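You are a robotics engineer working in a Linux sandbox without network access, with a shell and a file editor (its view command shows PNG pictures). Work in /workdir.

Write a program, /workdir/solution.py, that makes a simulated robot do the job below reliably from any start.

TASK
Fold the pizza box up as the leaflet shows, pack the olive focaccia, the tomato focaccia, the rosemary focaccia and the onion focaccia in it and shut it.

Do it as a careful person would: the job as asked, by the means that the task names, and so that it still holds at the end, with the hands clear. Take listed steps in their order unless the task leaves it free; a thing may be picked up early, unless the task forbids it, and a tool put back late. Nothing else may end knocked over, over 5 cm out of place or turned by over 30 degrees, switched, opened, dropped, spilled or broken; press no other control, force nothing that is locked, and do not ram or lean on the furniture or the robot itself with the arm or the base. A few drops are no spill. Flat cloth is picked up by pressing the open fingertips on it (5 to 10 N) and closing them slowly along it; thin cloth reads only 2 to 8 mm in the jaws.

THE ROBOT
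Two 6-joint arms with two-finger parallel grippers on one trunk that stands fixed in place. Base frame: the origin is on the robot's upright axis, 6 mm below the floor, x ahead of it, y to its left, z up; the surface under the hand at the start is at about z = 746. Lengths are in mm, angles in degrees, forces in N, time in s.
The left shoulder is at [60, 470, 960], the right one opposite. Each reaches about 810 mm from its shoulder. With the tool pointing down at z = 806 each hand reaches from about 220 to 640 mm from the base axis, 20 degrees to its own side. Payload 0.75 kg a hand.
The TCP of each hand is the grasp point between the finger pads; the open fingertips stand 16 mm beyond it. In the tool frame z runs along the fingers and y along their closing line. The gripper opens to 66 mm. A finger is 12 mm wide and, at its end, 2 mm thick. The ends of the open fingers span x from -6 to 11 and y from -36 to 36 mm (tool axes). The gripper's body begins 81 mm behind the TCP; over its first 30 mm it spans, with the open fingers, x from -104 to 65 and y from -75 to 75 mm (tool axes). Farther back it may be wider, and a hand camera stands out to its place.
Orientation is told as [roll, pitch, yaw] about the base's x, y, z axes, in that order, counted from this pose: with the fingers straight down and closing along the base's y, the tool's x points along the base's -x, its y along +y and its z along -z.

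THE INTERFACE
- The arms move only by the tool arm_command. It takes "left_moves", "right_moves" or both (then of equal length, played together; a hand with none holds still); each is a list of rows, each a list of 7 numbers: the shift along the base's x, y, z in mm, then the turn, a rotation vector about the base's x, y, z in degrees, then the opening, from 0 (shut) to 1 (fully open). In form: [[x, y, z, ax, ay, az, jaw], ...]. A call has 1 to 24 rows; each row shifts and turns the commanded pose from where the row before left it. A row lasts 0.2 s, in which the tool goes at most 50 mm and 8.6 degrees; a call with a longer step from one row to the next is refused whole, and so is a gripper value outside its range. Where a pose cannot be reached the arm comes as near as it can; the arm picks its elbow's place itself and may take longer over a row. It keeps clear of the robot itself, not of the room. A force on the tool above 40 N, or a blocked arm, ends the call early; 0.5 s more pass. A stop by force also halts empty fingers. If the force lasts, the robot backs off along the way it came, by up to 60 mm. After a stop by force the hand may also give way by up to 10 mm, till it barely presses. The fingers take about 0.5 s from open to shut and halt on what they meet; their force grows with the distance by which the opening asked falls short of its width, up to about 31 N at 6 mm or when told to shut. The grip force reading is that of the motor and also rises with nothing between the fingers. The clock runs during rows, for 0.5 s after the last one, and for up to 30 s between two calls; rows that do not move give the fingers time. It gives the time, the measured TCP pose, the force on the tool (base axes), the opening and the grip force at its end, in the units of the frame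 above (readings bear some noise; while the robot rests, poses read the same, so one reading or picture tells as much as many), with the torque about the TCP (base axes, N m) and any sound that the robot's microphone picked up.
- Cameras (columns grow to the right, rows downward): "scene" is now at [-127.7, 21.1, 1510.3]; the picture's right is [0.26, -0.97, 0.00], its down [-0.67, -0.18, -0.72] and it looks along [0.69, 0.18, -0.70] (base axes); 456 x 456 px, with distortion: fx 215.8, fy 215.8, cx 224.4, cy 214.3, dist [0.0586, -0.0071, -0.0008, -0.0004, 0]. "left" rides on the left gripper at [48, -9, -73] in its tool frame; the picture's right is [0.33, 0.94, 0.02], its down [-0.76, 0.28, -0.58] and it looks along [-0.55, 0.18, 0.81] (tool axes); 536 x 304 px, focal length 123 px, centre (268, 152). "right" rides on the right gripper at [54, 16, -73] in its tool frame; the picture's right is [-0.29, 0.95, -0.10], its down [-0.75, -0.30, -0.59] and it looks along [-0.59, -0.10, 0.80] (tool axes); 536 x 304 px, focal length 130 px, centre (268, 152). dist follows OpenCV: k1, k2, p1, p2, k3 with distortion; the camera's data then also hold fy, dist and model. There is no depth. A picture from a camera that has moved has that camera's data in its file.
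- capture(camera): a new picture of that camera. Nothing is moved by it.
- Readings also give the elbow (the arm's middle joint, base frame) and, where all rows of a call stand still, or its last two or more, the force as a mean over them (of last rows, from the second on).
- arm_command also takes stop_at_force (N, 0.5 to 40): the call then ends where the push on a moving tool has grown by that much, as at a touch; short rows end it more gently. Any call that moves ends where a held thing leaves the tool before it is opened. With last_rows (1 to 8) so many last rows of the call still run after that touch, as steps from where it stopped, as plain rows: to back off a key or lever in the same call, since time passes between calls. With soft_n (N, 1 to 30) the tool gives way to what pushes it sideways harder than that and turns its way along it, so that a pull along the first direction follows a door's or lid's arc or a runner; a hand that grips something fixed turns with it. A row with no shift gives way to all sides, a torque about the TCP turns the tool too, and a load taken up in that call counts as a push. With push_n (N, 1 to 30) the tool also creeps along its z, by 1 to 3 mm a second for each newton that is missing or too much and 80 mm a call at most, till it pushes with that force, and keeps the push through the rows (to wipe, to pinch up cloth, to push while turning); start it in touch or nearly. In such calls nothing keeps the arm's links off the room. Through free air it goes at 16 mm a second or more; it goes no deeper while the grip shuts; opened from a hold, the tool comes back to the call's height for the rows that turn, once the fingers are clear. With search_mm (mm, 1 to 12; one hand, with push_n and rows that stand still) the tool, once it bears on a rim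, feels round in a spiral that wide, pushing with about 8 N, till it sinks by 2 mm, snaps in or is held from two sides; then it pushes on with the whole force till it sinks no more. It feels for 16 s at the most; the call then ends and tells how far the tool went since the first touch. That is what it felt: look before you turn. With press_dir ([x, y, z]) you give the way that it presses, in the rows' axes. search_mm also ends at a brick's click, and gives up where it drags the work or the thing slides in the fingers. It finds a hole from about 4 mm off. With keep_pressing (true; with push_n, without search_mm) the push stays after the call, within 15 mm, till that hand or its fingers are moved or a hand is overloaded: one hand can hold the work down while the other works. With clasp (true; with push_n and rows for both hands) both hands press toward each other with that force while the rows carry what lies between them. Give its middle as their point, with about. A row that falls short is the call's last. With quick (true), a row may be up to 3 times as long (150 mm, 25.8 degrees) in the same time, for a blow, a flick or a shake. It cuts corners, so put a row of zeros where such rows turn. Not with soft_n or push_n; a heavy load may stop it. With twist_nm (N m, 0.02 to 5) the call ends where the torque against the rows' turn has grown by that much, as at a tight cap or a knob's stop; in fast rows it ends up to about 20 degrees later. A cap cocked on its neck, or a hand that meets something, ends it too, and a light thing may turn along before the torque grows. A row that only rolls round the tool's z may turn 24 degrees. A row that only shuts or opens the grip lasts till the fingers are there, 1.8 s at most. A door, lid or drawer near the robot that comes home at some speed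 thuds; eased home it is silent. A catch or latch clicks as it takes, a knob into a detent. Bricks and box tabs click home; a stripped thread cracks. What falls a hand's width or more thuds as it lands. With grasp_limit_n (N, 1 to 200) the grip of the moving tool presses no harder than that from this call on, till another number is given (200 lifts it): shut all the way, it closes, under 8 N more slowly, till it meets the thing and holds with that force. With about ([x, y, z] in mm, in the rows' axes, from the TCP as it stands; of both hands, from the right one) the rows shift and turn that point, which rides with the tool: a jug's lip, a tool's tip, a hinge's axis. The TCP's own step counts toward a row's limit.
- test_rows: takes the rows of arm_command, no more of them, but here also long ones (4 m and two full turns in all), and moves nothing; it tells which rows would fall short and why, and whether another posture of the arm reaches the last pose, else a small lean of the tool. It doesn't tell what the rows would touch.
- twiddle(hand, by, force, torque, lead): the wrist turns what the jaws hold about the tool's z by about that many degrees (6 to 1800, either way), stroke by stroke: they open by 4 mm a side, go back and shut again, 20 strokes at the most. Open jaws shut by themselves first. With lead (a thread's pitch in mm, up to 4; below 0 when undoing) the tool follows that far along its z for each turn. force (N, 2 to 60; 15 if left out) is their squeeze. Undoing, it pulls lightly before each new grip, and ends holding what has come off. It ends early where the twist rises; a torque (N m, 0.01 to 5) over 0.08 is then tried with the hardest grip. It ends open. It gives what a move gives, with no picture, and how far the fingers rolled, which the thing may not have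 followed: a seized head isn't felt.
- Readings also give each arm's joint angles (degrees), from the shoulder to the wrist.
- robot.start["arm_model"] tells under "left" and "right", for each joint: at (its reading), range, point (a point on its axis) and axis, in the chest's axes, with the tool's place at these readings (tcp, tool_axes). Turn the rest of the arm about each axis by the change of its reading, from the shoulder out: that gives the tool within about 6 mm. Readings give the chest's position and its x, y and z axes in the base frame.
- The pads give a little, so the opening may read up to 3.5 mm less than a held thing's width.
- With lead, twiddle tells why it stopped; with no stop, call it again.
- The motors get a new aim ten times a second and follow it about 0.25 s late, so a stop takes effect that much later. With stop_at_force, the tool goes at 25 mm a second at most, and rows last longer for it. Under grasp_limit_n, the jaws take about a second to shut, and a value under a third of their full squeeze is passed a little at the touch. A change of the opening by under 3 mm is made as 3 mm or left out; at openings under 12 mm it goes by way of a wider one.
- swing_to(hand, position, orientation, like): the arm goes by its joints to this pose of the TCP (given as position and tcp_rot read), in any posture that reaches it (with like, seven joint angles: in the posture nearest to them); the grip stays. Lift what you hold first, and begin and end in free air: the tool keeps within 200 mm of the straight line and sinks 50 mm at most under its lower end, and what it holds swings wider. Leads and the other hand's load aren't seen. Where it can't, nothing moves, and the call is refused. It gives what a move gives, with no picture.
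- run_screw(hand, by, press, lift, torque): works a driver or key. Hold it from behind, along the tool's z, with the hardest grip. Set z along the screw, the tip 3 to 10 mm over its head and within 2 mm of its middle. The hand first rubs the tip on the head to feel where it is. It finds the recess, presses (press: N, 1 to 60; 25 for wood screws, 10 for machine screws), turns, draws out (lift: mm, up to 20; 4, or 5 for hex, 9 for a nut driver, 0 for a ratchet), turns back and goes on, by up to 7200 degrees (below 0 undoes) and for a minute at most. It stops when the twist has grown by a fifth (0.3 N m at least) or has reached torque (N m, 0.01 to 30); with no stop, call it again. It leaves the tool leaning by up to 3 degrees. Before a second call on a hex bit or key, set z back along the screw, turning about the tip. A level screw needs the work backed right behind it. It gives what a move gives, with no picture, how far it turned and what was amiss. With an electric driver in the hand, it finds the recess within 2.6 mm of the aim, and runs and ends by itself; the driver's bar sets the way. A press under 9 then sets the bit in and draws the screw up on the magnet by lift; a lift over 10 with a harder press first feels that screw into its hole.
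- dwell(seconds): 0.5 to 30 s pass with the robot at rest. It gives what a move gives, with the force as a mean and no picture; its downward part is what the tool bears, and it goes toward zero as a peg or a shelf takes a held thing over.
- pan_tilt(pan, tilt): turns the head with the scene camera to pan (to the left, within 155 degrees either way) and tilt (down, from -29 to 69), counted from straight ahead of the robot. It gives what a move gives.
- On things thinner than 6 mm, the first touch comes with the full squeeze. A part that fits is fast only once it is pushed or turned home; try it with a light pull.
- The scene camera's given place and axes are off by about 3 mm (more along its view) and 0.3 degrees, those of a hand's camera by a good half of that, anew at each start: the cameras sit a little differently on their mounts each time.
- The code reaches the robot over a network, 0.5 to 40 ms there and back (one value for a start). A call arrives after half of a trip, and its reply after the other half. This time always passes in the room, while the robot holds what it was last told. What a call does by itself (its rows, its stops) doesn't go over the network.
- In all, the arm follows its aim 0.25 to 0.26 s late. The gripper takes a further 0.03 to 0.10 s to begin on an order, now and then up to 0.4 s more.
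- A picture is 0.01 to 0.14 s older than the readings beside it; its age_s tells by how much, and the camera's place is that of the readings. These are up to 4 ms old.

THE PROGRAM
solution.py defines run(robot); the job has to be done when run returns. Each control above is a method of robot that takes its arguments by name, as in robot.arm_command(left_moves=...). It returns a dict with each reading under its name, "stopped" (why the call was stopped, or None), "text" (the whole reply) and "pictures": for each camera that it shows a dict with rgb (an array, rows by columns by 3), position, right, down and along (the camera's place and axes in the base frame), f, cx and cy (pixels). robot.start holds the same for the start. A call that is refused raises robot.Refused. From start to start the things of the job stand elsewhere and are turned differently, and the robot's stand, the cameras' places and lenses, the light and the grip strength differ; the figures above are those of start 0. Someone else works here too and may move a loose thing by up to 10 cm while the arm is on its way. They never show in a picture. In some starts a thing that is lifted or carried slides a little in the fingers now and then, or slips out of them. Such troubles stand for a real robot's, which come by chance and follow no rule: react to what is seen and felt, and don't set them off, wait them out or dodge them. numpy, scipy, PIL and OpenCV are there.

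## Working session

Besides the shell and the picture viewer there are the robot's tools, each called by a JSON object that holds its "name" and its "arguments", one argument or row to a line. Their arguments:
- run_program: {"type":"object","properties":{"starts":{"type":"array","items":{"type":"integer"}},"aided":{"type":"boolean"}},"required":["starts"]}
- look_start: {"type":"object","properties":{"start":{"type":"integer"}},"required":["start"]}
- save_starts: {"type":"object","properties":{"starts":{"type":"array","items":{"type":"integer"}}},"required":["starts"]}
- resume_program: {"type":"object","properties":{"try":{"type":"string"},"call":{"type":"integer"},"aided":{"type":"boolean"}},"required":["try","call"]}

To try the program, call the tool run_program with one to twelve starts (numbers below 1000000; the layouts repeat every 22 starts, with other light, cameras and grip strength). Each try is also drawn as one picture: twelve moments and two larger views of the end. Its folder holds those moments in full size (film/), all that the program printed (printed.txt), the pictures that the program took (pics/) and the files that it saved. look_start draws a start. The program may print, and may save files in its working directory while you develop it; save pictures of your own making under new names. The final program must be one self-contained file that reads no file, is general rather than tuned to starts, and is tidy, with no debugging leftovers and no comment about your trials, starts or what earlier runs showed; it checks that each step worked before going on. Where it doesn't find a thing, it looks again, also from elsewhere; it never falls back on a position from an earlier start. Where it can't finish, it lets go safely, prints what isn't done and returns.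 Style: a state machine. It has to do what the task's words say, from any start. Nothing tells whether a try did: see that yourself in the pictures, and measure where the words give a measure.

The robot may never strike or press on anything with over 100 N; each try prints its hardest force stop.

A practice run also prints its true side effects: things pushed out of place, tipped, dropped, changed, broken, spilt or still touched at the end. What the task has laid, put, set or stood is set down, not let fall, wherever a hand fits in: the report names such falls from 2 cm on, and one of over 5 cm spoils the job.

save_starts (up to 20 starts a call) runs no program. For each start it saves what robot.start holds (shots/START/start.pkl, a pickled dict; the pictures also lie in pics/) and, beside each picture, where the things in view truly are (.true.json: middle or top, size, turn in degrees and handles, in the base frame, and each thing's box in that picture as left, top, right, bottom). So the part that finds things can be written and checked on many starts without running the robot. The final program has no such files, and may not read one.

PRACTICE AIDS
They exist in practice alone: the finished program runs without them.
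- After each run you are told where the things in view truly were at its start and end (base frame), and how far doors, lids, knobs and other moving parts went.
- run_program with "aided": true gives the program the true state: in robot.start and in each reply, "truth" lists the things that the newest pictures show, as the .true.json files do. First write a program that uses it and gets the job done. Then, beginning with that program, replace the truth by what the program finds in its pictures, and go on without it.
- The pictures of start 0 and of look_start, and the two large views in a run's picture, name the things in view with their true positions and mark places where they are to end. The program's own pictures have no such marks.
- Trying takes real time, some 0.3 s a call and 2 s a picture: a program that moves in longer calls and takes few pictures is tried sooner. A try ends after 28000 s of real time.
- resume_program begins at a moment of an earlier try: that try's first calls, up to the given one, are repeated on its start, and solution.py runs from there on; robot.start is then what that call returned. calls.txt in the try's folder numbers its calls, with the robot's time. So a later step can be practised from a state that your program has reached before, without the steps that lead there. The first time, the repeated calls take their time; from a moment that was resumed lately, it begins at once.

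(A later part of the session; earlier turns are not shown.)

```bash
cd /workdir && ls && wc -l src/*.py && cat mk.sh && cat off.py
```

```text
__pycache__
cal0.py
cal1.py
cal2.py
cal3.py
cam.py
fit0.py
geo_truth.py
handview.py
kin0.py
lg.py
lib0.py
mk.sh
mont.py
off.py
pics
runs
seq.py
shots
show.sh
solution.py
src
src_065
start0
stiff.py
summ.py
summ2.py
topview.py
trk.py
trk2.py
trk3.py
true_poses.pkl
   94 src/a_head.py
   82 src/b_kin.py
  199 src/c_arms.py
  112 src/d_box.py
  150 src/e_sight.py
  424 src/g_skills.py
  294 src/old_g_skills_hook.py
   97 src/old_x_dev.py
   42 src/old_y_steps.py
   60 src/x_dev.py
 1554 total
#!/bin/bash
cd /workdir; cat src/[a-x]_*.py - > solution.py; python3 -m py_compile solution.py
import glob,numpy as np
exec(''.join(open(f).read() for f in sorted(glob.glob('/workdir/src/[a-w]_*.py')) if 'old' not in f))
np.set_printoptions(precision=0,suppress=True,linewidth=220)
```

```bash
cd /workdir && cat src/a_head.py src/b_kin.py src/c_arms.py
```

```text
"""Folds a pizza box from its flat blank, packs four focaccias in it and shuts it."""
import collections
import functools
import itertools
import re

import cv2
import numpy as np
from scipy.ndimage import map_coordinates
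from scipy.optimize import least_squares
from scipy.spatial.distance import cdist
from scipy.spatial.transform import Rotation


class Trouble(Exception):
    """A step could not be carried out."""


# ---------------------------------------------------------------- geometry

EX, EY, EZ = np.eye(3)
ZERO = np.zeros(3)


def sind(a):
    return np.sin(np.radians(a))


def cosd(a):
    return np.cos(np.radians(a))


def atan2d(y, x):
    return np.degrees(np.arctan2(y, x))


def wrap(a, period=360.0):
    return (a + period / 2) % period - period / 2


def unit(v):
    v = np.asarray(v, float)
    return v / (np.linalg.norm(v, axis=-1, keepdims=True) + 1e-12)


def rx(a):
    c, s = cosd(a), sind(a)
    return np.array([[1, 0, 0], [0, c, -s], [0, s, c]])


def ry(a):
    c, s = cosd(a), sind(a)
    return np.array([[c, 0, s], [0, 1, 0], [-s, 0, c]])


def rz(a):
    c, s = cosd(a), sind(a)
    return np.array([[c, -s, 0], [s, c, 0], [0, 0, 1]])


def turn(vector):
    """Rotation matrix of a rotation vector in degrees."""
    return cv2.Rodrigues(np.radians(np.asarray(vector, float)))[0]


def turn_vector(R):
    return Rotation.from_matrix(R).as_rotvec(degrees=True)


def frame(R=np.eye(3), p=(0, 0, 0)):
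    T = np.eye(4)
    T[:3, :3], T[:3, 3] = R, p
    return T


def inverse(T):
    return frame(T[:3, :3].T, -T[:3, :3].T @ T[:3, 3])


def apply(T, points):
    return np.asarray(points, float) @ T[:3, :3].T + T[:3, 3]


def about(R, point):
    """The rigid motion that turns by R about a point."""
    return frame(R, np.asarray(point, float) - R @ point)


def blend(A, B, s, point=(0, 0, 0)):
    """The pose a share s of the way from A to B; the given tool point goes straight."""
    R = turn(s * turn_vector(B[:3, :3] @ A[:3, :3].T)) @ A[:3, :3]
    return frame(R, (1 - s) * apply(A, point) + s * apply(B, point) - R @ point)


# ---------------------------------------------------------------- arm kinematics

SIDE = {"left": 1, "right": -1}
DOWN = np.diag([-1.0, 1.0, -1.0])
FLANGE = np.array([[0, 0, 1.0], [0, 1, 0], [-1, 0, 0]])
UPPER_ARM, FOREARM, HAND = np.array([59.55, 0, 300.0]), 300.0, 199.8
JOINT_RANGE = np.array([[-175, 175], [-104, 70], [2, 178], [-175, 175], [0, 126], [-175, 175]])
OPENING = 66.0
TIP = np.array([0.5, 0, 17.0])
FINGERS = np.array([(a * (5.5 + 0.37 * d), b * (2 + 0.36 * d), -d) for d in range(0, 61, 2) for a in (1, -1) for b in (1, -1)])


def shoulder(hand):
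    return np.array([60.0, 470.0 * SIDE[hand], 959.9])


def forward(hand, q):
    """TCP pose at the six joint angles q."""
    s = -SIDE[hand]
    upper = rz(s * q[0]) @ ry(q[1])
    fore = upper @ ry(q[2] - 90)
    tool = fore @ rx(s * q[3]) @ ry(q[4]) @ rx(s * q[5])
    return frame(tool @ FLANGE, shoulder(hand) + upper @ UPPER_ARM + FOREARM * fore[:, 0] + HAND * tool[:, 0])


def joints_for(hand, T):
    """Elbow-up joint angles for a TCP pose, or None beyond the arm's length."""
    s = -SIDE[hand]
    w = T[:3, 3] - HAND * T[:3, 2] - shoulder(hand)
    a, b, d = np.linalg.norm(UPPER_ARM), FOREARM, np.linalg.norm(w)
    if d >= a + b:
        return None
    crank, azimuth = atan2d(UPPER_ARM[0], UPPER_ARM[2]), atan2d(w[1], w[0])
    lift = 90 - crank - atan2d(w[2], np.hypot(w[0], w[1])) - np.degrees(np.arccos((a * a + d * d - b * b) / (2 * a * d)))
    bend = 180 + crank - np.degrees(np.arccos((a * a + b * b - d * d) / (2 * a * b)))
    M = (rz(azimuth) @ ry(lift + bend - 90)).T @ T[:3, :3] @ FLANGE.T
    return np.array([s * azimuth, lift, bend, s * atan2d(M[1, 0], -M[2, 0]),
                     np.degrees(np.arccos(np.clip(M[0, 0], -1, 1))), s * atan2d(M[0, 1], M[0, 2])])


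def joint_margin(hand, T):
    """Degrees left to the nearest joint end; negative where the pose is out of reach."""
    q = joints_for(hand, T)
    return -90.0 if q is None else float(np.minimum(q - JOINT_RANGE[:, 0], JOINT_RANGE[:, 1] - q).min())


def attitude(yaw, lean=0.0, toward=0.0):
    """Tool turned by yaw about the upright, its tips then swung by lean toward an azimuth."""
    return rz(toward) @ ry(-lean) @ rz(yaw - toward) @ DOWN


def tip_at(place, R, point=TIP):
    """TCP pose that puts a tool point at a place."""
    return frame(R, np.asarray(place, float) - R @ point)


def pad(side, jaw=1.0):
    """Tool point at the end of one finger's pad."""
    return TIP + [0, side * jaw * OPENING / 2, 0]


def hull(hand, T, jaw=1.0):
    """Balls (x, y, z, radius) that cover the hand and the forearm."""
    w = jaw * OPENING / 2
    finger = [(0, 2, 12, 6), (0, 4, 0, 10), (9, 7, -18, 11), (-9, 7, -18, 11), (15, 11, -40, 14), (-15, 11, -40, 14), (0, 11, -60, 18)]
    balls = np.array([(x, s * (w + y), z, r) for s in (1, -1) for x, y, z, r in finger]
                     + [(0, y, -86, 22) for y in (-56, -28, 0, 28, 56)]
                     + [(48, 10, -84, 21), (48, -10, -84, 21), (-96, 0, -117, 34), (-55, 0, -117, 26)]
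                     + [(0, 0, z, 40) for z in (-125, -160, -200)], float)
    balls[:, :3] = apply(T, balls[:, :3])
    q = joints_for(hand, T)
    if q is None:
        return balls
    elbow = shoulder(hand) + rz(-SIDE[hand] * q[0]) @ ry(q[1]) @ UPPER_ARM
    return np.vstack([balls, np.c_[np.linspace(balls[-1, :3], elbow, 7), np.full(7, 36)]])


def gap(a, b):
    """Least distance between two sets of balls."""
    return float((cdist(a[:, :3], b[:, :3]) - a[:, 3:] - b[:, 3]).min()) if len(a) and len(b) else 1e3


# ---------------------------------------------------------------- moving the arms

JOINT_FRICTION = np.array([0.34, 0.72, 0.52, 0.15, 0.15, 0.3])
JOINT_STIFFNESS = np.array([1.25, 4.8, 3.7, 1.2, 2.0, 0.4])


class Arm:
    """What is known of one arm: readings, their errors and the pose last commanded."""

    def __init__(self, hand, reply):
        self.hand = hand
        self.zero = np.zeros(6)
        self.shift = np.zeros(3)
        self.jaw = 1.0
        self.push = np.zeros(3)
        self.read(reply)
        self.anchor()

    def read(self, reply):
        h = self.hand
        R = Rotation.from_euler("xyz", reply[h + "_tcp_rot"], degrees=True).as_matrix() @ DOWN
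        self.reading = frame(R, reply[h + "_position"])
        self.q = np.delete(reply[h + "_joint angles"], 2)
        exact = joints_for(h, self.reading)
        if exact is not None and np.abs(exact - self.q).max() < 2:
            self.q = exact
        self.force = np.array(reply.get(h + "_mean force", reply[h + "_force"]), float)
        self.width = reply[h + "_grip_width"]

    def anchor(self):
        """Takes the present reading as the commanded pose."""
        self.command = self.reading
        self.aim = self.ordered = self.q_before = self.q.copy()
        self.sense = np.zeros(6)
        self.bias = np.zeros(6)
        self.goal = self.pose

    @property
    def pose(self):
        """Best estimate of where the tool truly is."""
        return frame(p=self.shift) @ forward(self.hand, self.q + self.zero)

    def tip(self, point=TIP):
        return apply(self.pose, point)

    def levers(self, q):
        """How the fingertips move with each joint, in metres a radian."""
        here = apply(forward(self.hand, q), TIP)
        return np.array([apply(forward(self.hand, q + d), TIP) - here for d in 0.0573 * np.eye(6)])

    def strain(self, q):
        """How far each soft joint must be led to bear the arm and exert self.push."""
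        level = sind(q[1] + q[2])
        sag = np.array([0, -0.9 * sind(q[1] + 11) - 0.6 * level, -0.55 * level, 0, 0, 0])
        return sag + (self.levers(q) @ self.push / JOINT_STIFFNESS if self.push.any() else 0.0)

    def stiffness(self):
        """Newtons at the fingertips for each millimetre that they are held off their command."""
        levers = self.levers(self.q)
        return np.linalg.inv(17.45 * levers.T @ (levers / JOINT_STIFFNESS[:, None]))

    def row_to(self, goal, jaw, push):
        """The row that takes the tool to a true pose, leading each joint by its friction."""
        q = joints_for(self.hand, frame(p=-self.shift) @ goal)
        if q is None:
            raise Trouble(f"the {self.hand} hand cannot reach its goal")
        q, self.push = q - self.zero, push
        self.sense = np.clip(self.sense + (q - self.aim) / 0.12, -1, 1)
        self.ordered = q + self.bias + JOINT_FRICTION * self.sense + self.strain(q)
        command = forward(self.hand, self.ordered)
        shift = command[:3, 3] - self.command[:3, 3]
        spin = turn_vector(command[:3, :3] @ self.command[:3, :3].T)
        share = min(1.0, 49 / (np.linalg.norm(shift) + 1e-9), 8.5 / (np.linalg.norm(spin) + 1e-9))
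        self.command = frame(turn(share * spin) @ self.command[:3, :3], self.command[:3, 3] + share * shift)
        self.aim, self.goal, self.jaw = q, goal, jaw
        return [float(v) for v in (*(share * shift), *(share * spin), np.clip(jaw, 0, 1))]

    def learn(self):
        """In free air, splits each joint's lag behind its command into friction and sag."""
        lag = self.ordered - self.q - self.strain(self.q)
        sliding = self.sense * (self.q - self.q_before) > 0.12
        held = np.clip(self.bias, lag - JOINT_FRICTION, lag + JOINT_FRICTION)
        self.bias += 0.6 * (np.where(sliding, lag - JOINT_FRICTION * np.sign(self.sense), held) - self.bias)
        self.sense = np.clip((lag - self.bias) / JOINT_FRICTION, -1, 1)
        self.aim = self.q.copy()


class Arms:
    """Moves both arms along paths of true poses."""

    def __init__(self, robot):
        self.robot = robot
        self.arm = {h: Arm(h, robot.start) for h in SIDE}
        self.sounds = []

    def __getitem__(self, hand):
        return self.arm[hand]

    def take(self, reply):
        for arm in self.arm.values():
            arm.read(reply)
        self.sounds += [str(v) for k, v in reply.items() if "sound" in k or "heard" in k]
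        return reply

    def chain(self, hand, marks, speed=30.0):
        """Cuts a path through marks of (pose, jaw, push) into rows; speed is in mm a row."""
        arm = self.arm[hand]
        rows = [(arm.goal, arm.jaw, arm.push)]
        for pose, jaw, push in marks:
            last, last_jaw, last_push = rows[-1]
            far = np.linalg.norm(pose[:3, 3] - last[:3, 3]) / speed
            spin = np.linalg.norm(turn_vector(pose[:3, :3] @ last[:3, :3].T)) / min(6.5, 1.5 + speed / 2)
            n = int(np.ceil(max(1, far, spin, 3 * abs(jaw - last_jaw), np.linalg.norm(push - last_push) / 3)))
            rows += [(blend(last, pose, s, TIP), last_jaw + s * (jaw - last_jaw), last_push + s * (push - last_push))
                     for s in np.arange(1, n + 1) / n]
        return rows[1:]

    def steps(self, hand, poses, jaw=None, push=None, speed=30.0):
        arm = self.arm[hand]
        jaw = arm.jaw if jaw is None else jaw
        push = arm.push if push is None else np.asarray(push, float)
        return self.chain(hand, [(pose, jaw, push) for pose in poses or [arm.goal]], speed)

    def play(self, plans, **options):
        """Plays the steps of one or both hands together."""
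        count = max(len(p) for p in plans.values())
        plans = {h: p + p[-1:] * (count - len(p)) for h, p in plans.items()}
        for h, plan in plans.items():
            self.arm[h].q_before = self.arm[h].q
            if min(joint_margin(h, step[0]) for step in plan) < -20:
                raise Trouble(f"a path of the {h} hand is out of reach")
        done = 0
        while done < count:
            rows = {h + "_moves": [self.arm[h].row_to(*s) for s in p[done:done + 24]] for h, p in plans.items()}
            reply = self.take(self.robot.arm_command(**rows, **options))
            why = reply["stopped"] or "".join(f"{k}: {v}" for k, v in reply.items() if "out of reach" in k)
            slip = re.search(r"row (\d+).*left the tool", why)
            if why:
                for h in plans:
                    self.arm[h].anchor()
                if not slip:
                    raise Trouble(why)
            done = min(done + int(slip[1]), count - 1) if slip else done + 24

    def move(self, hand, *poses, jaw=None, push=None, speed=30.0, **options):
        self.play({hand: self.steps(hand, poses, jaw, push, speed)}, **options)

    def follow(self, hand, legs, speed=5.0, most=10.0):
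        """Follows legs of (pose, jaw, expected load), pushing harder where the tool falls behind."""
        arm, extra = self.arm[hand], np.zeros(3)
        for leg in legs:
            self.play({hand: self.chain(hand, [(pose, jaw, load + extra) for pose, jaw, load in leg], speed)})
            extra += 0.6 * arm.stiffness() @ (apply(arm.goal, TIP) - arm.tip())
            extra *= min(1.0, most / (np.linalg.norm(extra) + 1e-9))
            yield extra

    def bear(self, hand, force, idle):
        """With the fingertips stuck on something, trims the push until the reading matches."""
        arm = self.arm[hand]
        for _ in range(2):
            missing = force + arm.force - idle
            if np.linalg.norm(missing) < 3.5:
                break
            self.move(hand, push=arm.push + 0.8 * missing)

    def settle(self, hand, within=1.5, tries=2):
        """In free air, corrects the command until the tool rests at its goal."""
        arm = self.arm[hand]
        for _ in range(tries):
            if np.linalg.norm(arm.tip() - apply(arm.goal, TIP)) < within:
                break
            arm.learn()
            self.move(hand, arm.goal)

    def reach(self, hand, *poses, **how):
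        """Moves through free air and settles at the last pose."""
        plan = self.steps(hand, poses, **how)
        before = plan[-2][0] if len(plan) > 1 else self.arm[hand].goal
        end, *rest = plan[-1]
        self.play({hand: plan[:-1] + [(blend(before, end, s), *rest) for s in (0.6, 0.88, 1.0)]})
        self.settle(hand)

    def swing(self, hand, pose):
        """Goes to a pose given outright, after which the commanded pose is known exactly."""
        angles = Rotation.from_matrix(pose[:3, :3] @ DOWN).as_euler("xyz", degrees=True)
        q = joints_for(hand, pose)
        self.take(self.robot.swing_to(hand=hand, position=pose[:3, 3].tolist(), orientation=angles.tolist(),
                                      like=np.insert(q, 2, 0).tolist()))
        arm = self.arm[hand]
        arm.anchor()
        arm.command, arm.ordered = pose, q

    def nudge(self, hand, offset, **how):
        self.move(hand, frame(p=offset) @ self.arm[hand].goal, **how)

    def wait(self, seconds):
        self.take(self.robot.dwell(seconds=seconds))
```

```bash
cd /workdir && cat src/d_box.py src/e_sight.py src/x_dev.py
```

```text
# ---------------------------------------------------------------- the box

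CARD = 3.0
ENDS = {"far": 1, "near": -1}


def symmetric(half):
    return half + [(-x, y) for x, y in half[::-1]]


def cutting_plan():
    """Each panel of the flat blank: its parent, a point on its crease, its way out from there, its outline."""
    plan = {
        "base": (None, (0, 0), (0, 1), symmetric([(101.5, -81.5), (101.5, 81.5)])),
        "front": ("base", (0, -81.5), (0, -1), symmetric([(100.5, -129.6), (100.5, -81.5)])),
        "top": ("front", (0, -129.6), (0, -1), symmetric([(99.5, -136.4), (99.5, -129.6)])),
        "inner": ("top", (0, -136.4), (0, -1),
                  symmetric([(36, -181.7), (39, -184.8), (73, -184.8), (76, -181.7), (98, -181.7), (99, -136.4)])),
        "back": ("base", (0, 81.5), (0, 1), symmetric([(100.5, 81.5), (100.5, 129.7)])),
        "lid": ("back", (0, 129.7), (0, 1), symmetric([(97, 129.7), (97, 282.5)])),
        "flap": ("lid", (0, 282.5), (0, 1), symmetric([(95, 282.5), (79.3, 322.5)])),
    }
    for end, s in ENDS.items():
        for name, parent, crease, out, outline in (
                ("side", "base", (101.5, 0), (1, 0), [(101.5, -78), (149.8, -78), (149.8, 78), (101.5, 78)]),
                ("front ear", end + " side", (125, -78.1), (0, -1),
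                 [(103, -137), (138.5, -137), (148.3, -118), (148.3, -78.1), (103, -78.1)]),
                ("back ear", end + " side", (125, 78.1), (0, 1),
                 [(103.5, 78.1), (147, 78.1), (147, 114), (136.5, 132.2), (103.5, 132.2)]),
                ("wing", "lid", (97, 206), (1, 0),
                 [(97, 135.5), (104.5, 135.5), (127, 161), (135.5, 179), (135.5, 262.5), (97, 276)])):
            plan[f"{end} {name}"] = (parent, (s * crease[0], crease[1]), (s * out[0], out[1]),
                                     [(s * x, y) for x, y in outline[::s]])
    return {name: Panel(parent, np.array([*crease, 0.0]), np.array([*out, 0.0]), np.c_[outline, np.zeros(len(outline))])
            for name, (parent, crease, out, outline) in plan.items()}


Panel = collections.namedtuple("Panel", "parent crease out outline")
PANELS = cutting_plan()


def rim_points():
    """Points along the panels' outlines: their panel numbers, places in the flat blank and ways out."""
    found = []
    for number, panel in enumerate(PANELS.values()):
        corners = panel.outline
        winding = np.sign(np.cross(corners, np.roll(corners, -1, 0))[:, 2].sum())
        for a, b in zip(corners, np.roll(corners, -1, 0)):
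            length = np.linalg.norm(b - a)
            found += [(number, a + along * unit(b - a), winding * np.cross(unit(b - a), EZ))
                      for along in np.linspace(3.5, length - 3.5, int(length / 6))]
    return map(np.array, zip(*found))


def panel_chart():
    chart = np.full((700, 700), -1, np.int16)
    for number, panel in enumerate(PANELS.values()):
        cv2.fillPoly(chart, [np.int32(np.rint(panel.outline[:, :2] + 350))], number)
    return chart


RIM_PANEL, RIM, RIM_OUT = rim_points()
PANEL_CHART = panel_chart()


def panel_at(points):
    """Numbers of the panels at points of the flat blank, -1 off it."""
    column, row = np.clip(np.rint(points[:, :2] + 350), 0, 699).astype(int).T
    return PANEL_CHART[row, column]


def carry(places, panels, points):
    """Takes points of the flat blank along with their panels."""
    return np.einsum("nij,nj->ni", places[panels, :3, :3], points) + places[panels, :3, 3]


@functools.lru_cache(4096)
def hinge(name, angle):
    panel = PANELS[name]
    return about(turn(angle * np.cross(panel.out, EZ)), panel.crease)


class Box:
    """Where the box is and how far each crease is folded. Its y points to the lid."""

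    def __init__(self, pose, angle=None):
        self.pose = pose
        self.angle = dict(dict.fromkeys(PANELS, 0.0), **(angle or {}))

    def folded(self, angles):
        return Box(self.pose, dict(self.angle, **angles))

    def places(self):
        """For each panel, the motion that takes it from the flat blank to where it is."""
        places = {None: self.pose}
        for name, panel in PANELS.items():
            places[name] = places[panel.parent] @ hinge(name, float(self.angle[name]))
        del places[None]
        return places

    def place(self, name):
        return self.places()[name]

    def way(self, vector):
        return self.pose[:3, :3] @ np.asarray(vector, float)

    def balls(self):
        """Balls along the rims of the panels."""
        points = carry(np.array(list(self.places().values())), RIM_PANEL[::2], RIM[::2])
        return np.c_[points, np.full(len(points), CARD / 2)]


# ---------------------------------------------------------------- seeing

CELL = 4.0
GRID = np.stack(np.meshgrid(np.arange(60, 860, CELL), np.arange(-620, 780, CELL), [0.0], indexing="ij"), -1)[:, :, 0]
WORKTOP = GRID[42:128:3, 80:268:3].reshape(-1, 3)


def cell_of(points):
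    """Index into GRID of the cells under the points."""
    ij = np.rint((np.asarray(points)[..., :2] - GRID[0, 0, :2]) / CELL).astype(int)
    return tuple(np.moveaxis(np.clip(ij, 0, np.array(GRID.shape[:2]) - 1), -1, 0))


def nudged(v):
    """The small motion given by a shift and a rotation vector."""
    return frame(turn(v[3:6]), v[:3])


class Shot:
    """A picture and its camera. The warmth of a pixel is 0 on the table and 1 or more on card."""

    def __init__(self, camera, picture, arm, table):
        self.camera, self.rgb = camera, picture["rgb"].astype(np.float32)
        self.told = self.pose = frame(np.array([picture[k] for k in ("right", "down", "along")]).T, picture["position"])
        self.focal = np.array([picture["f"], picture.get("fy", picture["f"])])
        self.centre = np.array([picture["cx"], picture["cy"]])
        self.dist = picture.get("dist", np.zeros(5))
        if arm:
            self.q, self.mount = arm.q, inverse(arm.reading) @ self.told
            self.pose = arm.pose @ self.mount
        self.red, green, blue = cv2.split(cv2.GaussianBlur(self.rgb, (0, 0), 0.6) + 4)
        redness, blueness = np.log(self.red / green) + np.clip(self.red - 235, 0, 20) / 160, np.log(blue / green)
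        uv = self.project(WORKTOP + table * EZ)
        uv = uv[self.inside(uv)] if self.inside(uv).sum() > 60 else self.centre * (1 + np.mgrid[-1:1:30j, -1:1:30j].reshape(2, -1).T)
        self.lit = np.float32(np.maximum(self.red, green) > 0.34 * np.percentile(self.sample(green, uv), 80))
        reds, blues, lit = (self.sample(cv2.blur(image, (5, 5)), uv) for image in (redness, blueness, self.lit))
        cloth = np.argsort(reds - lit)[int(0.04 * lit.sum()):int(0.2 * lit.sum()) + 1]
        redness, blueness = redness - np.median(reds[cloth]), blueness - np.median(blues[cloth])
        self.warmth = (redness - 0.7 * np.maximum(blueness, 0)) / 0.22
        self.pale = np.clip(cv2.blur(blueness, (3, 3)) / 0.06 - 0.8, 0, 1)

    def project(self, points, pose=None):
        local = apply(inverse(self.pose if pose is None else pose), points)
        x, y = np.moveaxis(np.clip(local[..., :2] / np.maximum(local[..., 2:], 1.0), -30, 30), -1, 0)
        k1, k2, p1, p2, k3 = self.dist
        r2 = np.minimum(x * x + y * y, 3.5)
        radial = 1 + r2 * (k1 + r2 * (k2 + r2 * k3))
        return self.centre + self.focal * np.stack([x * radial + 2 * p1 * x * y + p2 * (r2 + 2 * x * x),
                                                    y * radial + 2 * p2 * x * y + p1 * (r2 + 2 * y * y)], -1)

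    def inside(self, uv, margin=2):
        return ((uv >= margin) & (uv < np.array(self.rgb.shape[1::-1]) - 1 - margin)).all(-1)

    def sample(self, image, uv):
        return map_coordinates(image, [uv[..., 1], uv[..., 0]], order=1)

    def cardness(self):
        """1 on card, -1 on the table and 0 on dark or grey things."""
        return np.clip(2.5 * self.warmth - 1.25, -1, 1) * self.lit * (1 - self.pale)

    def from_above(self, image, height):
        """The image laid out on the level plane at a height, cell by cell of GRID."""
        return self.sample(image, self.project(GRID + height * EZ))

    def cover(self, box):
        """The pixels that the box covers."""
        mask = np.zeros(self.red.shape, np.float32)
        for name, T in box.places().items():
            for face in (-CARD / 2, CARD / 2):
                cv2.fillPoly(mask, [np.int32(16 * self.project(apply(T, PANELS[name].outline + face * EZ)))], 1.0, shift=4)
        return mask

    def rims(self, box):
        """The points of the box's rims that are in sight: their panels, flat places, pixels and outward normals."""
        T, eye = np.array(list(box.places().values())), self.pose[:3, 3]
        uv, ahead, beyond, above = (self.project(carry(T, RIM_PANEL, RIM + step))
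                                    for step in (0, np.cross(EZ, RIM_OUT), RIM_OUT, EZ))
        normal = unit((ahead - uv)[:, ::-1] * [1, -1])
        normal *= np.sign(((beyond - uv) * normal).sum(1, keepdims=True))
        flat = RIM + CARD / 2 * np.sign(((above - uv) * normal).sum(1, keepdims=True)) * EZ
        points = carry(T, RIM_PANEL, flat)
        uv = self.project(points)
        seen = self.inside(uv) & ((points - eye) @ self.pose[:3, 2] > 25)
        for number, back in enumerate(map(inverse, T)):
            a, b = apply(back, eye), apply(back, points)
            crossing = a + (b - a) * a[2] / (a[2] - b[:, 2:] + 1e-9)
            seen &= ~((np.sign(a[2]) * b[:, 2] < -2) & (panel_at(crossing) == number))
        return RIM_PANEL[seen], flat[seen], uv[seen], normal[seen]

    def outline(self, box, window):
        """Finds the edges between card and table within a window of pixels round the box's expected outline."""
        panel, flat, uv, normal = self.rims(box)
        cover = self.cover(box)
        outer = sum(self.sample(cover, uv + d * normal) for d in (2.2, 3.5)) < 0.3
        panel, flat, uv, normal = panel[outer], flat[outer], uv[outer], normal[outer]
        steps = np.arange(-window - 2.5, window + 2.6, 0.25)
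        red, warmth, lit = (self.sample(image, uv[:, None] + steps[:, None] * normal[:, None])
                            for image in (self.red, self.warmth, self.lit))
        change = np.clip(warmth[:, :-20] - warmth[:, 20:] - 0.3, 0, 0.3) * (warmth[:, 20:] < 0.55) * (lit[:, :-20] * lit[:, 20:] > 0.9)
        strength = change * (np.abs(red[:, 8:-12] - red[:, 12:-8]) + 12 * (warmth[:, 8:-12] - warmth[:, 12:-8]))
        found = strength.max(1, initial=0) > 1.5
        target = uv + steps[10:-10][strength.argmax(1)][:, None] * normal
        return panel[found], flat[found], target[found], normal[found]


def adjust(model, spread, shots, windows):
    """Fits the parameters of a model, which gives a box and camera poses, to the edges in the shots.

    The parameters start at 0 and are expected within their spread. Also returns the edge points matched in each shot."""
    x = np.zeros(len(spread))
    for window in windows:
        box, poses = model(x)
        for shot, pose in zip(shots, poses):
            shot.pose = pose
        edges = [shot.outline(box, window / (2 if shot.camera == "scene" else 1)) for shot in shots]

        def misses(x):
            box, poses = model(x)
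            T = np.array(list(box.places().values()))
            return [((shot.project(carry(T, panel, flat), pose) - target) * normal).sum(1)
                    for shot, pose, (panel, flat, target, normal) in zip(shots, poses, edges)]

        miss = np.concatenate(misses(x))
        slope = np.array([np.concatenate(misses(x + 0.01 * d)) - miss for d in np.diag(spread)]).T / 0.01
        step = np.zeros(len(x))
        for scale in np.geomspace(window, window / 6, 6):
            weight = 0.8 / (1 + ((miss + slope @ step) / scale) ** 2) ** 2 / max(1, window / 4)
            step = -np.linalg.solve(slope.T @ (weight[:, None] * slope) + np.eye(len(x)), slope.T @ (weight * miss) + x / spread)
        x = x + step * spread
    for shot, pose in zip(shots, model(x)[1]):
        shot.pose = pose
    return x, misses(x)


def search_table(shot, box, yaws):
    """The place on the table where a box of this shape best explains a shot, and how well, up to 1."""
    level = box.pose[2, 3]
    cardness, half, found = shot.from_above(shot.cardness(), level), 100, []
    padded = np.pad(cardness, half)
    for yaw in yaws:
        i, j = cell_of(box.pose[:3, 3])
        shadow = shot.from_above(shot.cover(Box(frame(rz(yaw), GRID[i, j] + level * EZ), box.angle)), level)
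        shadow = np.pad(shadow, half)[i:i + 2 * half + 1, j:j + 2 * half + 1]
        ring = cv2.dilate(shadow, np.ones((11, 11))) - shadow
        score = cv2.matchTemplate(padded, shadow / shadow.sum() - ring / ring.sum(), cv2.TM_CCORR) / 2
        found.append((score.max(), frame(rz(yaw), GRID.reshape(-1, 3)[score.argmax()] + level * EZ)))
    score, pose = max(found, key=lambda f: f[0])
    return Box(pose, box.angle), score


import pickle
np.set_printoptions(precision=0,suppress=True,linewidth=200)
SH={'front wall':'front','wall top':'top','inner wall':'inner','left front ear':'near front ear','right front ear':'far front ear','left side':'near side','right side':'far side','back wall':'back','left back ear':'near back ear','right back ear':'far back ear','lid':'lid','left lid wing':'near wing','right lid wing':'far wing','lid flap':'flap'}
def short(k): return ''.join(w[0] for w in k.split()) if ' ' in k else k
PIV={'front':(0,-81.5),'near side':(-101.5,0),'far side':(101.5,0),'back':(0,81.5)}
class Spy:
    def __init__(s,r):
        s.r=r;s.start=r.start;s.Refused=r.Refused;s.last=r.start;s.truth=[];s.log=[];s.n=0;s.angles={};s.pose=None;s.tr(r.start);s.said={}
    def tr(s,o):
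        if 'truth' not in o: return
        s.truth=o['truth'];s.angles.update({SH[t['name'][10:]]:t['now'] for t in s.truth if 'now' in t})
        T={t['name']:t for t in s.truth}
        if 'pizza box' not in T: return
        b=T['pizza box'];A=[(0,0)];B=[b['centre'][:2]];s.tilt=b['tilt']
        for n,t in T.items():
            k=SH.get(n[10:])
            if k in PIV: A.append(PIV[k]);B.append(t['pivot'][:2])
        A=np.array(A);B=np.array(B);a=A-A.mean(0);c=B-B.mean(0)
        s.yaw=y=atan2d((a[:,0]*c[:,1]-a[:,1]*c[:,0]).sum(),(a*c).sum()) if len(A)>2 else b['yaw']
        s.pose=frame(rz(y),[*(B.mean(0)-rz(y)[:2,:2]@A.mean(0)),b['centre'][2]-.3])
        if 'pizza box lid' in T and 'pizza box back wall' not in T:
            p=apply(inverse(s.pose),T['pizza box lid']['pivot']);s.angles['back']=atan2d(p[2],p[1]-81.5)
            p=apply(inverse(s.pose),T['pizza box lid']['centre']);l=s.angles['lid'];s.angles['back']=atan2d(p[2],p[1]-81.5)-atan2d(76.4*sind(l),48.2+76.4*cosd(l))
    def __getattr__(s,n):
        def f(**kw):
            o=getattr(s.r,n)(**kw);s.n+=1
            if 'left_position' in o: s.last=o
            s.tr(o)
            for k,v in o.items():
                if not any(w in k for w in('left_','right_','chest','head','allow','truth','pictures','text','taken','so far')) and k not in('t','stopped'): print('   !!',s.n,k,v) if n!='test_rows' else 0
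            s.log.append((n,kw,o,s.last,s.pose,dict(s.angles)));return o
        return f
    def state(s):
        ch={k:v for k,v in s.angles.items() if abs(v-s.said.get(k,0))>=1};s.said.update(ch)
        return (f"{s.pose[:2,3]}y{s.yaw:.0f}"+(f" tilt{s.tilt:.0f} " if s.tilt>.5 else ' ') if s.pose is not None else '')+' '.join(f'{short(k)}={v:.0f}' for k,v in sorted(ch.items()))
LOUD=[0]
def note(tag,h=None):
    if not(LOUD[0] or str(tag)[:2].isupper()): return
    t=''
    if h:
        a=J.arms[h];B=inverse(J.box.pose);t=f'at{apply(B,a.tip())} off{apply(B,a.tip())-apply(B@a.goal,TIP)} F{B[:3,:3]@a.force} w{a.width:.0f}'
    print(' '.join(f'#{S.n} {tag} {t} {S.state()}'.replace('. ',' ').replace('.]',']').split()).replace('[ ','['))
class Dev(Hands):
    def look(s):
        S.capture(camera='scene');s.box=Box(S.pose,S.angles)
def release(h,up=50):
    S.arm_command(**{h+'_moves':[[0,0,up/5,0,0,0,A[h].jaw]]*5+[[0,0,0,0,0,0,A[h].jaw]]});A.take(S.last);A[h].push=np.zeros(3);A.swing(h,A[h].reading)
def sync():
    for h in SIDE: A.swing(h,A[h].reading)
def run(robot):
    global S,A,J
    S=Spy(robot);J=Dev();A=J.arms=Arms(S)
    A['left'].zero=np.array([0.52,0.64,-0.39,-2.88,1.02,0.08]);A['right'].zero=np.array([0.21,-0.8,0.96,0.22,-1.66,-4.16])
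    for h in SIDE: A[h].anchor();A[h].jaw=min(1,A[h].width/66)
    J.look()
    try: trial()
    except Trouble as e: J.look();note('TROUBLE '+str(e)[:90])
    finally: pickle.dump(S.log,open('log.pkl','wb'))
def put(x,y,yaw,l=(0,170),r=(0,-120)):
    J.drag(frame(rz(yaw),[x,y,J.box.pose[2,3]]),{'left':l,'right':r});J.look();note('PUT')
```

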